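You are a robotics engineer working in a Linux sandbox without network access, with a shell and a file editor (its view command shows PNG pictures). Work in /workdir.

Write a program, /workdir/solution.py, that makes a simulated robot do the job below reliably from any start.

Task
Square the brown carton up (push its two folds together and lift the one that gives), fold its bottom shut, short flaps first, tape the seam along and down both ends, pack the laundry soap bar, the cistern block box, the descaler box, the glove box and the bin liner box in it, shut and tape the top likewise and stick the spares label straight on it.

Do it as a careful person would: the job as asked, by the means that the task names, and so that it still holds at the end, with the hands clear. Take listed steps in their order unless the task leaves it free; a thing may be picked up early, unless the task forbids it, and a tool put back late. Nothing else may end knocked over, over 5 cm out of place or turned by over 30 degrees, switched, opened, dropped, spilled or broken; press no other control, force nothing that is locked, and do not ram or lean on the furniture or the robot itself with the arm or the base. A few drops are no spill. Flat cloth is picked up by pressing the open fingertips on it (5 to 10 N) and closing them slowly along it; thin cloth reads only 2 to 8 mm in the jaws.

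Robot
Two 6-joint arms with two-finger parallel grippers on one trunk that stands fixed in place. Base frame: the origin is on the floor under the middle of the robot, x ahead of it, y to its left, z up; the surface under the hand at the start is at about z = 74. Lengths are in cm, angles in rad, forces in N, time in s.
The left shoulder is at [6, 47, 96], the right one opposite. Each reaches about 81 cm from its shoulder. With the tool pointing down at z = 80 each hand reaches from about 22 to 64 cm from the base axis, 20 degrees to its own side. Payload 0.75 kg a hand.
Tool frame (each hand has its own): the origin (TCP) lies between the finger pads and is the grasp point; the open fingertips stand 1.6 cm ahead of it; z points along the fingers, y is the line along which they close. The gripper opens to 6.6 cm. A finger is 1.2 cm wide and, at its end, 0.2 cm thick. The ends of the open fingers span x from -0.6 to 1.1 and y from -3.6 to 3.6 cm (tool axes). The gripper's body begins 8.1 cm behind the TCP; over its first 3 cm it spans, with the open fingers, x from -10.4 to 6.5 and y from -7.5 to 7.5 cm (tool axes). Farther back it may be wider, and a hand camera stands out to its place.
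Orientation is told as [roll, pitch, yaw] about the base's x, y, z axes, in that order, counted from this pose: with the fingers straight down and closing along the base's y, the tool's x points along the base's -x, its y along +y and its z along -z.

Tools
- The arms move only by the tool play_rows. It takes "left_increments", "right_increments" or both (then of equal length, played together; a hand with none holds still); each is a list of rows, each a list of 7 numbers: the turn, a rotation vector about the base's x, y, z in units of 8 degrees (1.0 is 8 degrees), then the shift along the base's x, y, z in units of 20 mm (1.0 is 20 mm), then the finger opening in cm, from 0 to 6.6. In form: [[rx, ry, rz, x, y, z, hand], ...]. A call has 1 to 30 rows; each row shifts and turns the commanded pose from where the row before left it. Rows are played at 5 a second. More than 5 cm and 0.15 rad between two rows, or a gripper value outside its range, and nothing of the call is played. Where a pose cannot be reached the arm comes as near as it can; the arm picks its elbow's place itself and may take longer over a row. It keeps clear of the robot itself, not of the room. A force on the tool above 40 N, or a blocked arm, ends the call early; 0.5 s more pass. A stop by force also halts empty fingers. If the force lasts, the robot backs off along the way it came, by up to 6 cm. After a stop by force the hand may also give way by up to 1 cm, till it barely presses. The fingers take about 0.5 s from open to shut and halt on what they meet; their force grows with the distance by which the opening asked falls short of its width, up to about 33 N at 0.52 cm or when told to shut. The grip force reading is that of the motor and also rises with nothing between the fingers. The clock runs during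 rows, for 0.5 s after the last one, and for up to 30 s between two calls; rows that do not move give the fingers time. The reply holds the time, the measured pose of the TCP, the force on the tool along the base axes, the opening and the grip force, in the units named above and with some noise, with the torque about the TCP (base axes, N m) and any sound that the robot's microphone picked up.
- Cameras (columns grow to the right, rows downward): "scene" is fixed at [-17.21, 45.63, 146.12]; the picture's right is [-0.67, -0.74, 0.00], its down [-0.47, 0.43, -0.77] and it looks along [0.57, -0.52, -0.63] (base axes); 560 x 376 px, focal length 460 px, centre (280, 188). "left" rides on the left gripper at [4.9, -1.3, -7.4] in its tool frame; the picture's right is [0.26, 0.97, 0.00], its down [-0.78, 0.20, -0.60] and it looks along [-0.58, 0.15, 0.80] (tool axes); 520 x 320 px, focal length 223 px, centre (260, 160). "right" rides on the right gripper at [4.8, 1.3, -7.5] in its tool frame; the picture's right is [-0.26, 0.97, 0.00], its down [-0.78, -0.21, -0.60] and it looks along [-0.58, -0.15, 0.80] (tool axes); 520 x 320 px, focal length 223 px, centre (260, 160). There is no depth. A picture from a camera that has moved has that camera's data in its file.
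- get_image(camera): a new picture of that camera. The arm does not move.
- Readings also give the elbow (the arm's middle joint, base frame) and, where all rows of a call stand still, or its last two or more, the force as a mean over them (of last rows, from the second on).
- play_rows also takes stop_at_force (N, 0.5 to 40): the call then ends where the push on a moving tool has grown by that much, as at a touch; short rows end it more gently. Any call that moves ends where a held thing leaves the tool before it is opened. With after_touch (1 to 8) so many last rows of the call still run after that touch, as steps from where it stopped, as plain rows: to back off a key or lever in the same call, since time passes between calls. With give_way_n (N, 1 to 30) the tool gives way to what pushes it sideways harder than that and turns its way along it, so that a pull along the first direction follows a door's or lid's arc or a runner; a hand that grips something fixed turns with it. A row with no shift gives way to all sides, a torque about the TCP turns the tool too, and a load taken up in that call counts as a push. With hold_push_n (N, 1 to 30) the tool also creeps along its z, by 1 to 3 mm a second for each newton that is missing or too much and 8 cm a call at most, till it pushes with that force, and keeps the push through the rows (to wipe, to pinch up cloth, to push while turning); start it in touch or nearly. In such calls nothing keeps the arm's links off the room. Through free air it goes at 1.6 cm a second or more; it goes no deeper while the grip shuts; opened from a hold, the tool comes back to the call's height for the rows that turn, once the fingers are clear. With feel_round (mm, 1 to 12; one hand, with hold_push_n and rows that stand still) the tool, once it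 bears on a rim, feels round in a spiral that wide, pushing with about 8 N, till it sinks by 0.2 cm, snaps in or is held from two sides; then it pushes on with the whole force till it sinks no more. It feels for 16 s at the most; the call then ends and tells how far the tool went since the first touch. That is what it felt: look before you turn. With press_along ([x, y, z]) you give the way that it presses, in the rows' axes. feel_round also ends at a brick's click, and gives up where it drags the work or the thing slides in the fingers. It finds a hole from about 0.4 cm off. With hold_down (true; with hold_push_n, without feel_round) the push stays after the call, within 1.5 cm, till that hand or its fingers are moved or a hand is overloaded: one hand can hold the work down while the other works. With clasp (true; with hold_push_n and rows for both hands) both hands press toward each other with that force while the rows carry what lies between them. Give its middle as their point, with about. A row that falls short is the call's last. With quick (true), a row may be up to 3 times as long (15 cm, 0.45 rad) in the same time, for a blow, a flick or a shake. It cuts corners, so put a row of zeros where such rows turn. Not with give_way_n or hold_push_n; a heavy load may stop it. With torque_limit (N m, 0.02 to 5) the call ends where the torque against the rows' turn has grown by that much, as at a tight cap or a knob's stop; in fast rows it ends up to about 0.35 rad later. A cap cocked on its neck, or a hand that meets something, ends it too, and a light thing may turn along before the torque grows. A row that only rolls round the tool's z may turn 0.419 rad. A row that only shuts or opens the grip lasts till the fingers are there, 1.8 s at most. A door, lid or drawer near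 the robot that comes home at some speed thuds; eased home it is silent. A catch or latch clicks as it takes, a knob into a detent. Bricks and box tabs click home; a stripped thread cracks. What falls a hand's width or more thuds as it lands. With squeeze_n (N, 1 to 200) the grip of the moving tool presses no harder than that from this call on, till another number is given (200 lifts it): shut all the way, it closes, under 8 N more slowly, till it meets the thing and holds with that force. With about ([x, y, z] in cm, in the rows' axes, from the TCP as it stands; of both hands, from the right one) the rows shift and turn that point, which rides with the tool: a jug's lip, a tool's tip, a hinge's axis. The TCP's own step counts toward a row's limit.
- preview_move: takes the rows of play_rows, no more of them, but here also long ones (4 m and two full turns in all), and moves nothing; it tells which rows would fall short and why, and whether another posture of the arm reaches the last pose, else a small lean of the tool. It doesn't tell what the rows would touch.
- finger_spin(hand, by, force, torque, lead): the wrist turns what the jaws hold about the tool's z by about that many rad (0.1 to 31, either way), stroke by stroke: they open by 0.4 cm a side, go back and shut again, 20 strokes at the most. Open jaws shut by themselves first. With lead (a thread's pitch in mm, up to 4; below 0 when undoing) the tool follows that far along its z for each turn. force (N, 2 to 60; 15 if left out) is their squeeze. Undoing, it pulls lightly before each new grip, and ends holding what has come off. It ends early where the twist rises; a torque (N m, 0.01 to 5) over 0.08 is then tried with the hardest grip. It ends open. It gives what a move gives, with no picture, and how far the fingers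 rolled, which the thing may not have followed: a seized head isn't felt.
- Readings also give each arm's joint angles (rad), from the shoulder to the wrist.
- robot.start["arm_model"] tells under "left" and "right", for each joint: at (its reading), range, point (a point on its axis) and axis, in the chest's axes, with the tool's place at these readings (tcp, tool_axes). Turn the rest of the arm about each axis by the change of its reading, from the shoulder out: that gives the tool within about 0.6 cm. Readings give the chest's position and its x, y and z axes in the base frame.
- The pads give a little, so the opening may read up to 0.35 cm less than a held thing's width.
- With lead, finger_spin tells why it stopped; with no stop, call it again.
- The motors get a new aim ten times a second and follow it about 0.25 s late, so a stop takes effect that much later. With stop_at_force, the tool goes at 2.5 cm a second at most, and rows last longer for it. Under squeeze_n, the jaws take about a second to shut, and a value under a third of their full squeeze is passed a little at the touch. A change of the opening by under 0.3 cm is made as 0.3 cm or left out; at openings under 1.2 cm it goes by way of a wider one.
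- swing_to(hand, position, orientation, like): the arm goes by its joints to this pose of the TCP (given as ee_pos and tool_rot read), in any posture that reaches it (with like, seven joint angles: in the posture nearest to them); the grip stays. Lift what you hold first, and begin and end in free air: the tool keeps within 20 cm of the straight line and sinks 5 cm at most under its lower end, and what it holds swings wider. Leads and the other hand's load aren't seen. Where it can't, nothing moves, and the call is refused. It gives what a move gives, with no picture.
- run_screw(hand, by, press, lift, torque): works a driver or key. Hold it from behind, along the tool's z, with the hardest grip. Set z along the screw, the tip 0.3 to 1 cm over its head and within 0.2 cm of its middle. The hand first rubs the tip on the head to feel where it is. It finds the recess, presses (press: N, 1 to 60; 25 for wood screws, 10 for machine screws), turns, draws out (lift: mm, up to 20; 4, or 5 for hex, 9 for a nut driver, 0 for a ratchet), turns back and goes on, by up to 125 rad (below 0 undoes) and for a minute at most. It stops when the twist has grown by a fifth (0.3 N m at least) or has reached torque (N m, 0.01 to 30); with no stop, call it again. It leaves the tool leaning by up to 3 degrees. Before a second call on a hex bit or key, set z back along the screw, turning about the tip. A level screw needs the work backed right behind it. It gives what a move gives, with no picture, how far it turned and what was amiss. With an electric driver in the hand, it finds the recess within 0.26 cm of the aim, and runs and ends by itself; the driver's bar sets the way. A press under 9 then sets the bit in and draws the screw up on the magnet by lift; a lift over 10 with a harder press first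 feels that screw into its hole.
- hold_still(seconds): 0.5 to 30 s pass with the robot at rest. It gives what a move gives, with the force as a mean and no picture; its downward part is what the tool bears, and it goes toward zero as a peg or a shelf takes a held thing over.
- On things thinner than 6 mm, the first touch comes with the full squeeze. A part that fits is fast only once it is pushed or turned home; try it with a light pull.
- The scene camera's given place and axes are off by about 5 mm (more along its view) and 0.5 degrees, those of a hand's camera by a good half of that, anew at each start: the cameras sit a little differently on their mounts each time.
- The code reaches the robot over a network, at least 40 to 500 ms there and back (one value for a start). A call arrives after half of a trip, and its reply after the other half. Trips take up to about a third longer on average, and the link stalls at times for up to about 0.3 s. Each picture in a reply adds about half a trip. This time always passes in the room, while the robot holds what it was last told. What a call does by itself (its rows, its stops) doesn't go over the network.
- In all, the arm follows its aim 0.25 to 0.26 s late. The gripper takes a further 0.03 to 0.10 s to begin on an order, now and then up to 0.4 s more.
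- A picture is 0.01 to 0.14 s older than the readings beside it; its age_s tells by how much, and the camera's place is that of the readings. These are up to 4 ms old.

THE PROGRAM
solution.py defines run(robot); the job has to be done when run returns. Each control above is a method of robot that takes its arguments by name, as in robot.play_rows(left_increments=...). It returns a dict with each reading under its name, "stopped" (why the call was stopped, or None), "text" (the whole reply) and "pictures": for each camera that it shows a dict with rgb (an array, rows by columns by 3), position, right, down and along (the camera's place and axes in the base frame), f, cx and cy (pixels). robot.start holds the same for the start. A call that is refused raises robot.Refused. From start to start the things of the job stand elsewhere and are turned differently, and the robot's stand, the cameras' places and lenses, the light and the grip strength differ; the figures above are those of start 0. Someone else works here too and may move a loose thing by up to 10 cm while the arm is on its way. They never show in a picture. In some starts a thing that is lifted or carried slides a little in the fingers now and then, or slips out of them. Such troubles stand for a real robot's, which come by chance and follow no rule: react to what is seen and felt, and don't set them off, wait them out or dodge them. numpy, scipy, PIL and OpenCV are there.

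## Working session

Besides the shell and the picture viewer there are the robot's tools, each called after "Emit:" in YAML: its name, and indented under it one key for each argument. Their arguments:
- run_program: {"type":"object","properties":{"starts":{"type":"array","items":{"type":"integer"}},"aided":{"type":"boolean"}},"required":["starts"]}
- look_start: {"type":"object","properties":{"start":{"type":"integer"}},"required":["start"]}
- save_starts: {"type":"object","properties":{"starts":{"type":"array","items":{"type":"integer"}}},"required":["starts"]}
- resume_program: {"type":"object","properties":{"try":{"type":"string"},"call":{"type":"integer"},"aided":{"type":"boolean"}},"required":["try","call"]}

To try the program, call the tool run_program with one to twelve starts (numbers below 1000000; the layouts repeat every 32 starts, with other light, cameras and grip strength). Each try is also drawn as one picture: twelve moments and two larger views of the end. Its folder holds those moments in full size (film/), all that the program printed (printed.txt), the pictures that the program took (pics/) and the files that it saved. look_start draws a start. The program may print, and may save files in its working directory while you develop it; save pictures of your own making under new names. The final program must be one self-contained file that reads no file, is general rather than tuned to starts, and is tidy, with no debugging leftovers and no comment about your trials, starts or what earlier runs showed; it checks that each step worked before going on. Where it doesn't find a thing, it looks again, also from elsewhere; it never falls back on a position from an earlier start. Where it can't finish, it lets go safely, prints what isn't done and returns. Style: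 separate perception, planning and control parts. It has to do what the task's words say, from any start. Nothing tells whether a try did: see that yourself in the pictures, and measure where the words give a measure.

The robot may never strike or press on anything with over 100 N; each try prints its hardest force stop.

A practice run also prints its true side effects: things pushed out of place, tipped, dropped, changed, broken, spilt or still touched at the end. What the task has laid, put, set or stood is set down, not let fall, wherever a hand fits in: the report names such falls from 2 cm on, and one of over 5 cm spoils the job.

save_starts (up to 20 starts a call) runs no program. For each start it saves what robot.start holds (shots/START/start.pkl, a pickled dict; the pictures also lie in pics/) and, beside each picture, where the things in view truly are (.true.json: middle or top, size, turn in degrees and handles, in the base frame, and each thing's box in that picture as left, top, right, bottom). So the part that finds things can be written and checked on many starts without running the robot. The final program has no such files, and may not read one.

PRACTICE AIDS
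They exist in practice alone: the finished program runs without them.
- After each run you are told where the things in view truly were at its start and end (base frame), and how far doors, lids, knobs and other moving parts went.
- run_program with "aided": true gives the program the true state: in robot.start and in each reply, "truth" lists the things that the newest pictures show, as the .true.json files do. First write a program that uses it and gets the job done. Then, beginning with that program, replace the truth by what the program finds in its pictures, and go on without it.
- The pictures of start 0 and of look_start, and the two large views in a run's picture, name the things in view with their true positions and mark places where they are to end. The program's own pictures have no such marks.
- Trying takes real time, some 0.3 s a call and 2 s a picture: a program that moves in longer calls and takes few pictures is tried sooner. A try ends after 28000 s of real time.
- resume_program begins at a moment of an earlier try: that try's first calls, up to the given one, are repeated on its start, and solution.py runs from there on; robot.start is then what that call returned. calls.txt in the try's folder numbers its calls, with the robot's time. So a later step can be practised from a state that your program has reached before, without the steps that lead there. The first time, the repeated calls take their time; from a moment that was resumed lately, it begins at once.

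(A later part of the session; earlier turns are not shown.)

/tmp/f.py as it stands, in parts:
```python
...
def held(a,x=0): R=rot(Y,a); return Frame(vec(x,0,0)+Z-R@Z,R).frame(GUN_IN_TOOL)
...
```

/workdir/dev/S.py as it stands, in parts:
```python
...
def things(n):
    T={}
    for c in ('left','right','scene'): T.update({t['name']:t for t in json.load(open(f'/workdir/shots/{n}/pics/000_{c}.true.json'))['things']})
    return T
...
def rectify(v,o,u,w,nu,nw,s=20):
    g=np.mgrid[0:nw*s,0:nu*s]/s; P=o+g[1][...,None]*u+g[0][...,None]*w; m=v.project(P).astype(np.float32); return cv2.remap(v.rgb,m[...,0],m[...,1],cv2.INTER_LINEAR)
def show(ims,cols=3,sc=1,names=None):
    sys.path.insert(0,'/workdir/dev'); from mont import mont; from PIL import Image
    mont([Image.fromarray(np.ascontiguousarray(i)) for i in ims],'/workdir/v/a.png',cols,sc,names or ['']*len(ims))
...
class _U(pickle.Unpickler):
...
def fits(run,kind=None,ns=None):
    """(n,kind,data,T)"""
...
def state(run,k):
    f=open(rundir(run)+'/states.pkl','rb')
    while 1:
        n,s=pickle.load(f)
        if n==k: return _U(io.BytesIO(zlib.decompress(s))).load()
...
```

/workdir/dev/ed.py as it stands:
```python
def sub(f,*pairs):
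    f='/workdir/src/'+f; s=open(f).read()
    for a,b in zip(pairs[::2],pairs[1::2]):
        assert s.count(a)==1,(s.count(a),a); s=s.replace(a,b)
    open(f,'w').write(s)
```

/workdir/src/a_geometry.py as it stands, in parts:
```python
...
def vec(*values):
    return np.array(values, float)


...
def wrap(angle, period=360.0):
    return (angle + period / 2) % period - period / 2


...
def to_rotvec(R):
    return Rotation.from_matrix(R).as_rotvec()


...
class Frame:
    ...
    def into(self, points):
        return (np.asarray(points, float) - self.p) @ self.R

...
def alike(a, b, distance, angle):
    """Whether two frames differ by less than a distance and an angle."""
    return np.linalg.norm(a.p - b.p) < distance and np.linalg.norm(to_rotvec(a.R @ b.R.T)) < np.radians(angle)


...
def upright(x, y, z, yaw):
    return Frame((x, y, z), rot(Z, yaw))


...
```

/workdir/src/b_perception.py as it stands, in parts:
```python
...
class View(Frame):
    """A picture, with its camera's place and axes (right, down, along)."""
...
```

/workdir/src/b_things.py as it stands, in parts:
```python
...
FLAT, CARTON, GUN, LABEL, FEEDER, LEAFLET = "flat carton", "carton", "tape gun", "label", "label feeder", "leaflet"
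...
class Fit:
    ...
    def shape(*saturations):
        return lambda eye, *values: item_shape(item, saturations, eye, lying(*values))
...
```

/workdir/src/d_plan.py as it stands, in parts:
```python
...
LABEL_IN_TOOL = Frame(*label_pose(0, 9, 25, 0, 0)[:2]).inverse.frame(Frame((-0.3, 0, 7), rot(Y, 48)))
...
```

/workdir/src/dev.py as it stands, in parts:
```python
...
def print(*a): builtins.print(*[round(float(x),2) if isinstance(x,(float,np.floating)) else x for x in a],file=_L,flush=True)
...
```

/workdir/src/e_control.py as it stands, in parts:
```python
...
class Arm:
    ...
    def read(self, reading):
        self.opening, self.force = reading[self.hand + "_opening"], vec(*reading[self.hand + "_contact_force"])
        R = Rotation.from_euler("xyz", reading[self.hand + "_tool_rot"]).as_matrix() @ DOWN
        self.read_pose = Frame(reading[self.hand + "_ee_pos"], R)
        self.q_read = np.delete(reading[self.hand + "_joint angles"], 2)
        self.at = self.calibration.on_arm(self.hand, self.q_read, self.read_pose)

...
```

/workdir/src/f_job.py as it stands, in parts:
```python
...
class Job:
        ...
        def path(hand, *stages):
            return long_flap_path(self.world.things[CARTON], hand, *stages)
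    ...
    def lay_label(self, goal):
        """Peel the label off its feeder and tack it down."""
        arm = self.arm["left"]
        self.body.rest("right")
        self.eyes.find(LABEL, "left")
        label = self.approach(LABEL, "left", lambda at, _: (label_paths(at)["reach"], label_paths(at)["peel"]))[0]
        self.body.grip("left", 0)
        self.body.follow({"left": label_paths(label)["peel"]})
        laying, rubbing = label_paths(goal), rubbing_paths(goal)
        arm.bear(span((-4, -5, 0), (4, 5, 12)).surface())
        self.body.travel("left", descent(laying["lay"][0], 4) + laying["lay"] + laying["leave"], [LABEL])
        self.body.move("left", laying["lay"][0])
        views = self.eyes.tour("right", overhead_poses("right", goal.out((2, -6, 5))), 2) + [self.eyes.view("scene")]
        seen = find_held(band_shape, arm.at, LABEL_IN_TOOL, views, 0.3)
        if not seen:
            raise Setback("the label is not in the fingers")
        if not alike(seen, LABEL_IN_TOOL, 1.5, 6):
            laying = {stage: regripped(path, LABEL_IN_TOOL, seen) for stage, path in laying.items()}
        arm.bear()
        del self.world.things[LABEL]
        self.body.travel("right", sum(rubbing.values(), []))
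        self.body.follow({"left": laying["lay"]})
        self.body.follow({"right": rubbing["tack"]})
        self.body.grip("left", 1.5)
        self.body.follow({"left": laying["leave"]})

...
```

View /workdir/v/a.png

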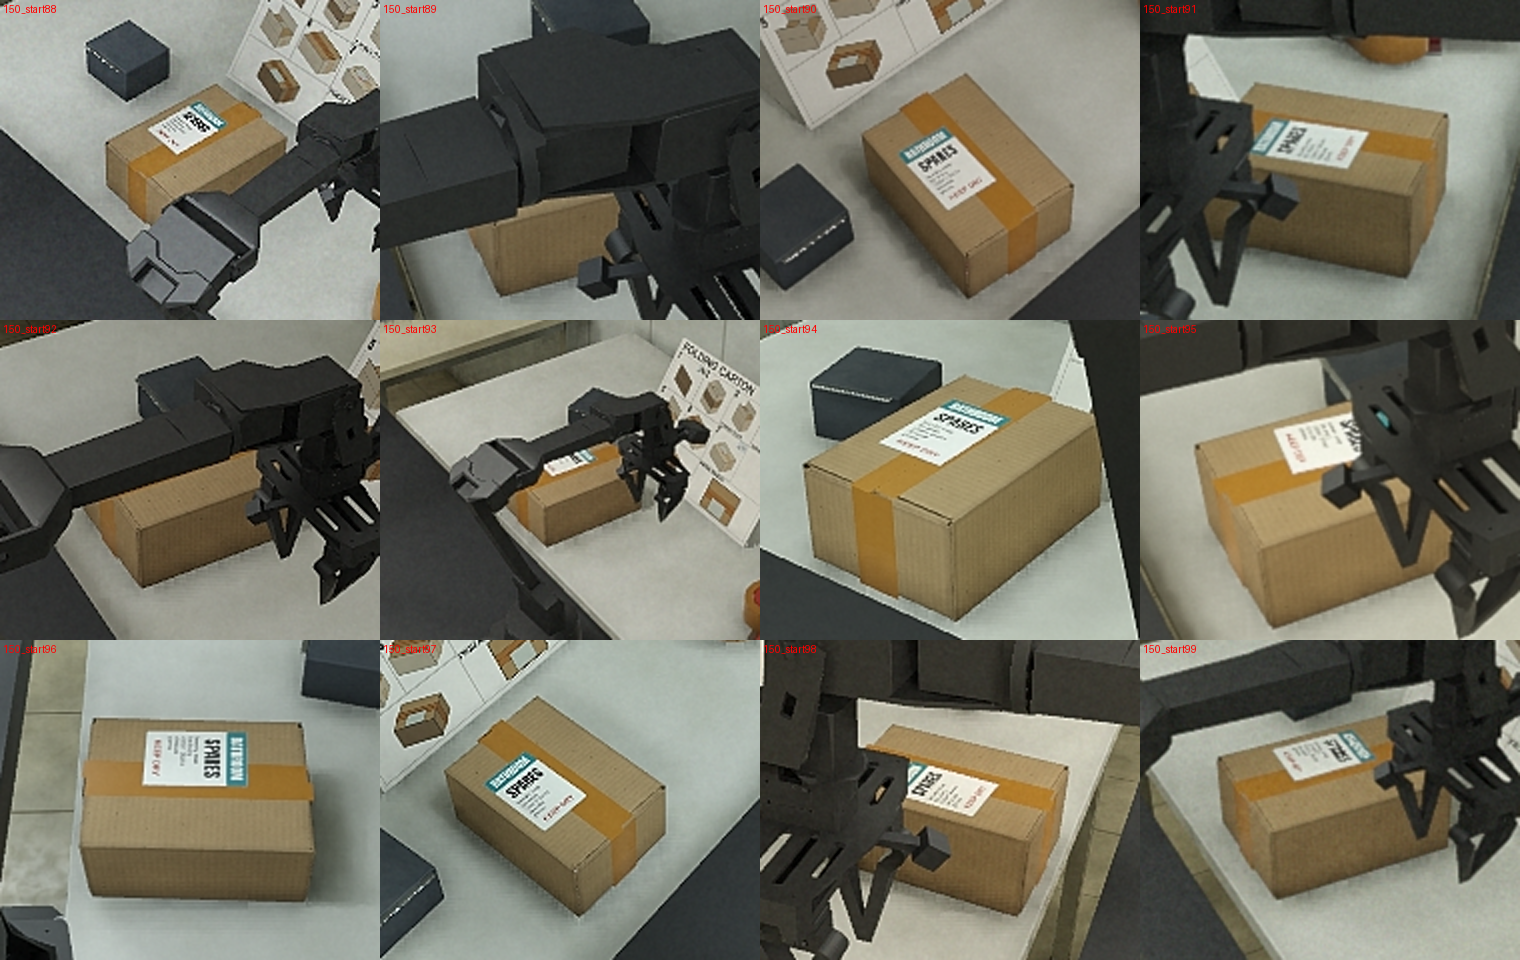

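```bash
cd /workdir && cat > /tmp/t.py <<'E'
exec(open('/workdir/dev/S.py').read())
from PIL import Image
def load(f):
    j=json.load(open(f[:-4]+'.json')); j['rgb']=np.array(Image.open(f).convert('RGB')); return View('x',j,None)
ims=[];names=[]
for s in (89,92,93,95,98):
    P=sorted(glob.glob(f'/workdir/runs/150_start{s}/pics/*_right.png'),key=lambda x:int(os.path.basename(x).split('_')[0]))
    V=[load(f) for f in P[-9:]]; v=min(V,key=lambda v:np.linalg.norm(v.p[:2]-(36,-7)))
    ims.append(rectify(v,vec(55,6,85),-Y,-X,26,32,10)); names.append(str(s))
im=np.array(Image.open('/workdir/runs/150_start95/film/00_0s.png').convert('RGB')); print(im.shape)
h,w=im.shape[:2]; ims.append(cv2.resize(im[:int(h*.65),int(w*.55):],None,fx=1.6,fy=1.6,interpolation=cv2.INTER_CUBIC)); names.append('')
show(ims,3,1,names)
E
python3 /tmp/t.py
```

```text
(400, 640, 3)
```

View /workdir/v/a.png

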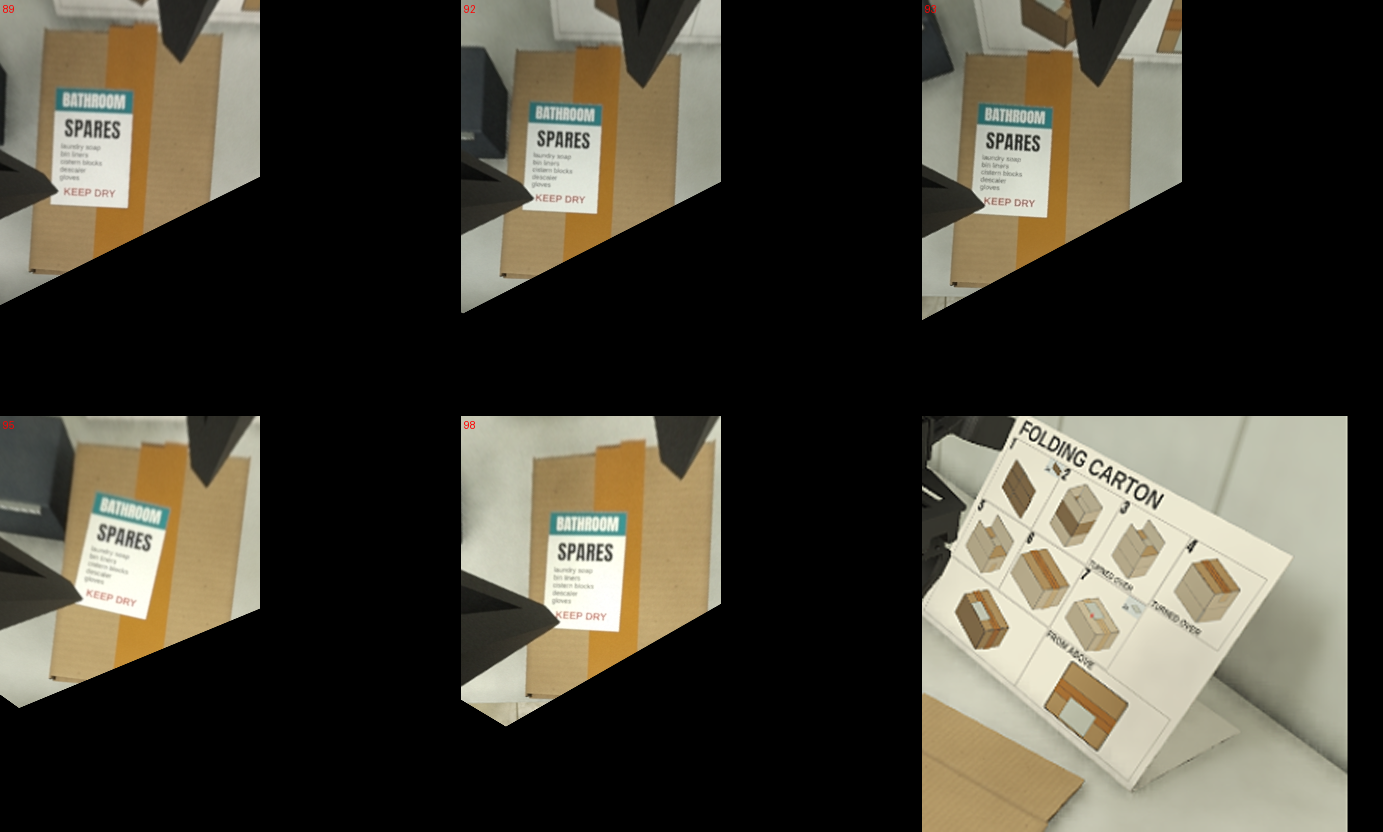

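```bash
cd /workdir && export OMP_NUM_THREADS=1; cat > /tmp/t.py <<'E'
exec(open('/workdir/dev/S.py').read())
import re
for d in sorted(glob.glob('/workdir/runs/14[58]_*')+glob.glob('/workdir/runs/138_*')+glob.glob('/workdir/runs/12[0-9]_*')):
    run=os.path.basename(d)
    if not os.path.exists(d+'/log.txt'): continue
    L=open(d+'/log.txt').read(); S={int(b):int(a) for a,b in re.findall(r'^(\d+) STEP (\d+)',L,re.M)}
    if 20 not in S or 18 not in S: continue
    f=open(d+'/fits.pkl','rb'); seen=None
    try:
        while 1:
            n,k,b=pickle.load(f)
            if k=='held' and n>S[18]: (V,seen,tool,held),T,W=_U(io.BytesIO(zlib.decompress(b))).load()
    except EOFError: pass
    J0,T0=state(run,S[18]); J,T=state(run,S[20]); l=T['spares label']; c=T['brown carton']; cy=wrap(c['yaw'],180)
    rim=upright(*(vec(*c['centre'])+T['brown carton back wall']['centre'])/2,cy)
    print(run,'seen',(seen.p-held.p).round(1),round(np.degrees(to_rotvec(seen.R@held.R.T)[1]),1),'end',rim.into(l['centre'])[:2].round(1),wrap(l['yaw']+90-cy),'carton err',round(wrap(J0.world.things[CARTON].yaw-T0['brown carton']['yaw'],180),1),'moved',c['yaw']-T0['brown carton']['yaw'])
E
python3 /tmp/t.py; grep -n "def regripped" -A8 src/*.py
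```

```text
127_start36 seen [-0.6  0.  -0.3] -0.3 end [-0.6  2.9] 0.0 carton err 0.7 moved 0.0
127_start37 seen [-0.7  0.  -0.6] -1.5 end [-0.9  2.8] 2.0 carton err 0.1 moved 0.0
127_start40 seen [-0.1  0.  -0.1] -1.3 end [-0.5  2.7] 1.0 carton err 0.4 moved 0.0
127_start43 seen [-0.5  0.  -0. ] 0.5 end [-0.5  2.7] 1.0 carton err 1.2 moved 0.0
138_start45 seen [-0.7  0.   0.2] -0.2 end [-0.2  2.9] 1.0 carton err -1.0 moved -2.0
138_start46 seen [-0.7  0.   0.1] -1.6 end [0.1 3.1] 2.0 carton err 0.6 moved 0.0
138_start47 seen [-0.5  0.  -0.2] 0.7 end [-0.4  2.7] 0.0 carton err -0.2 moved -1.0
138_start48 seen [-0.6  0.  -0.4] -0.2 end [-0.8  3.1] 0.0 carton err -0.8 moved -1.0
138_start52 seen [-0.6  0.  -0.3] 0.9 end [-0.6  3.2] 0.0 carton err -0.3 moved -1.0
138_start56 seen [-1.   0.   0.2] 0.8 end [0.3 3.3] 1.0 carton err -0.7 moved -1.0
138_start59 seen [-0.2  0.  -0. ] -2.0 end [-0.1  2.9] 1.0 carton err 0.7 moved 0.0
138_start61 seen [-0.6  0.  -0.1] 0.3 end [-0.5  3.1] 0.0 carton err 0.1 moved 0.0
138_start62 seen [-1.2  0.   0.6] 1.3 end [0.3 3.5] 1.0 carton err 0.3 moved -1.0
145_start65 seen [-0.8  0.   0.1] -0.0 end [-0.4  3. ] 1.0 carton err -0.3 moved -1.0
145_start66 seen [-0.6  0.  -0. ] 0.2 end [-0.4  3.3] 2.0 carton err -0.7 moved -1.0
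145_start67 seen [-0.4  0.  -0.4] -1.7 end [-0.5  3.1] 2.0 carton err -0.7 moved -1.0
145_start69 seen [-0.8  0.  -0.5] -0.6 end [-0.9  3. ] 1.0 carton err -1.1 moved -1.0
145_start70 seen [-0.5  0.   0.2] -3.7 end [0.2 3. ] 5.0 carton err 0.3 moved 0.0
145_start71 seen [-0.6  0.   0.3] 0.0 end [0.2 3.1] -2.0 carton err -0.7 moved -1.0
145_start72 seen [-0.5  0.  -0.1] -0.0 end [-0.4  2.9] -1.0 carton err -0.3 moved 0.0
145_start73 seen [-0.2  0.  -0.7] -1.6 end [-0.7  2.5] 0.0 carton err -0.5 moved 0.0
145_start74 seen [-0.7  0.  -0.7] 1.0 end [-1.1  3.1] 0.0 carton err -0.6 moved -1.0
148_start76 seen [-0.8  0.   0.1] 1.3 end [0.5 3.1] 0.0 carton err -0.6 moved 0.0
148_start78 seen [-0.9  0.  -0. ] 0.1 end [0.1 3.1] 1.0 carton err 0.5 moved 0.0
148_start79 seen [-0.5  0.   0.1] 0.0 end [0.6 2.7] 1.0 carton err -0.4 moved -1.0
148_start80 seen [-0.3  0.  -0.6] -2.0 end [-0.5  2.6] 2.0 carton err -0.0 moved -1.0
148_start81 seen [-0.6  0.   0.3] -0.5 end [1.3 2.8] 0.0 carton err 0.5 moved -1.0
148_start82 seen [-0.2  0.  -0.5] -1.1 end [-0.4  2.7] 0.0 carton err -0.8 moved -1.0
148_start83 seen [-0.9  0.   0.3] 0.6 end [0.  3.1] 0.0 carton err -0.4 moved 0.0
148_start84 seen [-0.3  0.  -0.2] -0.4 end [0.2 2.9] 0.0 carton err -0.3 moved 0.0
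148_start85 seen [-0.5  0.  -0.2] -0.2 end [0.8 2.9] 0.0 carton err -0.1 moved 0.0
148_start86 seen [-0.4  0.  -0.1] -2.2 end [0.8 2.8] 1.0 carton err -0.2 moved 0.0
148_start87 seen [-1.3  0.   0.4] 1.2 end [0.7 3.3] 0.0 carton err -0.1 moved -1.0
src/a_geometry.py:177:def regripped(path, held, seen):
src/a_geometry.py-178-    """A path made for a thing at `held` in the tool's frame, changed for that thing lying at `seen`."""
src/a_geometry.py-179-    change = held.frame(seen.inverse)
src/a_geometry.py-180-    return [pose._replace(p=pose.p + pose.R @ change.p, R=pose.R @ change.R) for pose in path]
src/a_geometry.py-181-
src/a_geometry.py-182-
src/a_geometry.py-183-def upright(x, y, z, yaw):
src/a_geometry.py-184-    return Frame((x, y, z), rot(Z, yaw))
src/a_geometry.py-185-
```

```bash
cd /workdir && grep -n "^def alike" -A4 src/a_geometry.py && PYTHONPATH=dev python3 - <<'E'
from ed import sub
sub('f_job.py','alike(seen, LABEL_IN_TOOL, 1.5, 6)','alike(seen, LABEL_IN_TOOL, 1.5, 1.8)')
E
dev/all
```

```text
172:def alike(a, b, distance, angle):
173-    """Whether two frames differ by less than a distance and an angle."""
174-    return np.linalg.norm(a.p - b.p) < distance and np.linalg.norm(to_rotvec(a.R @ b.R.T)) < np.radians(angle)
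175-
176-
```

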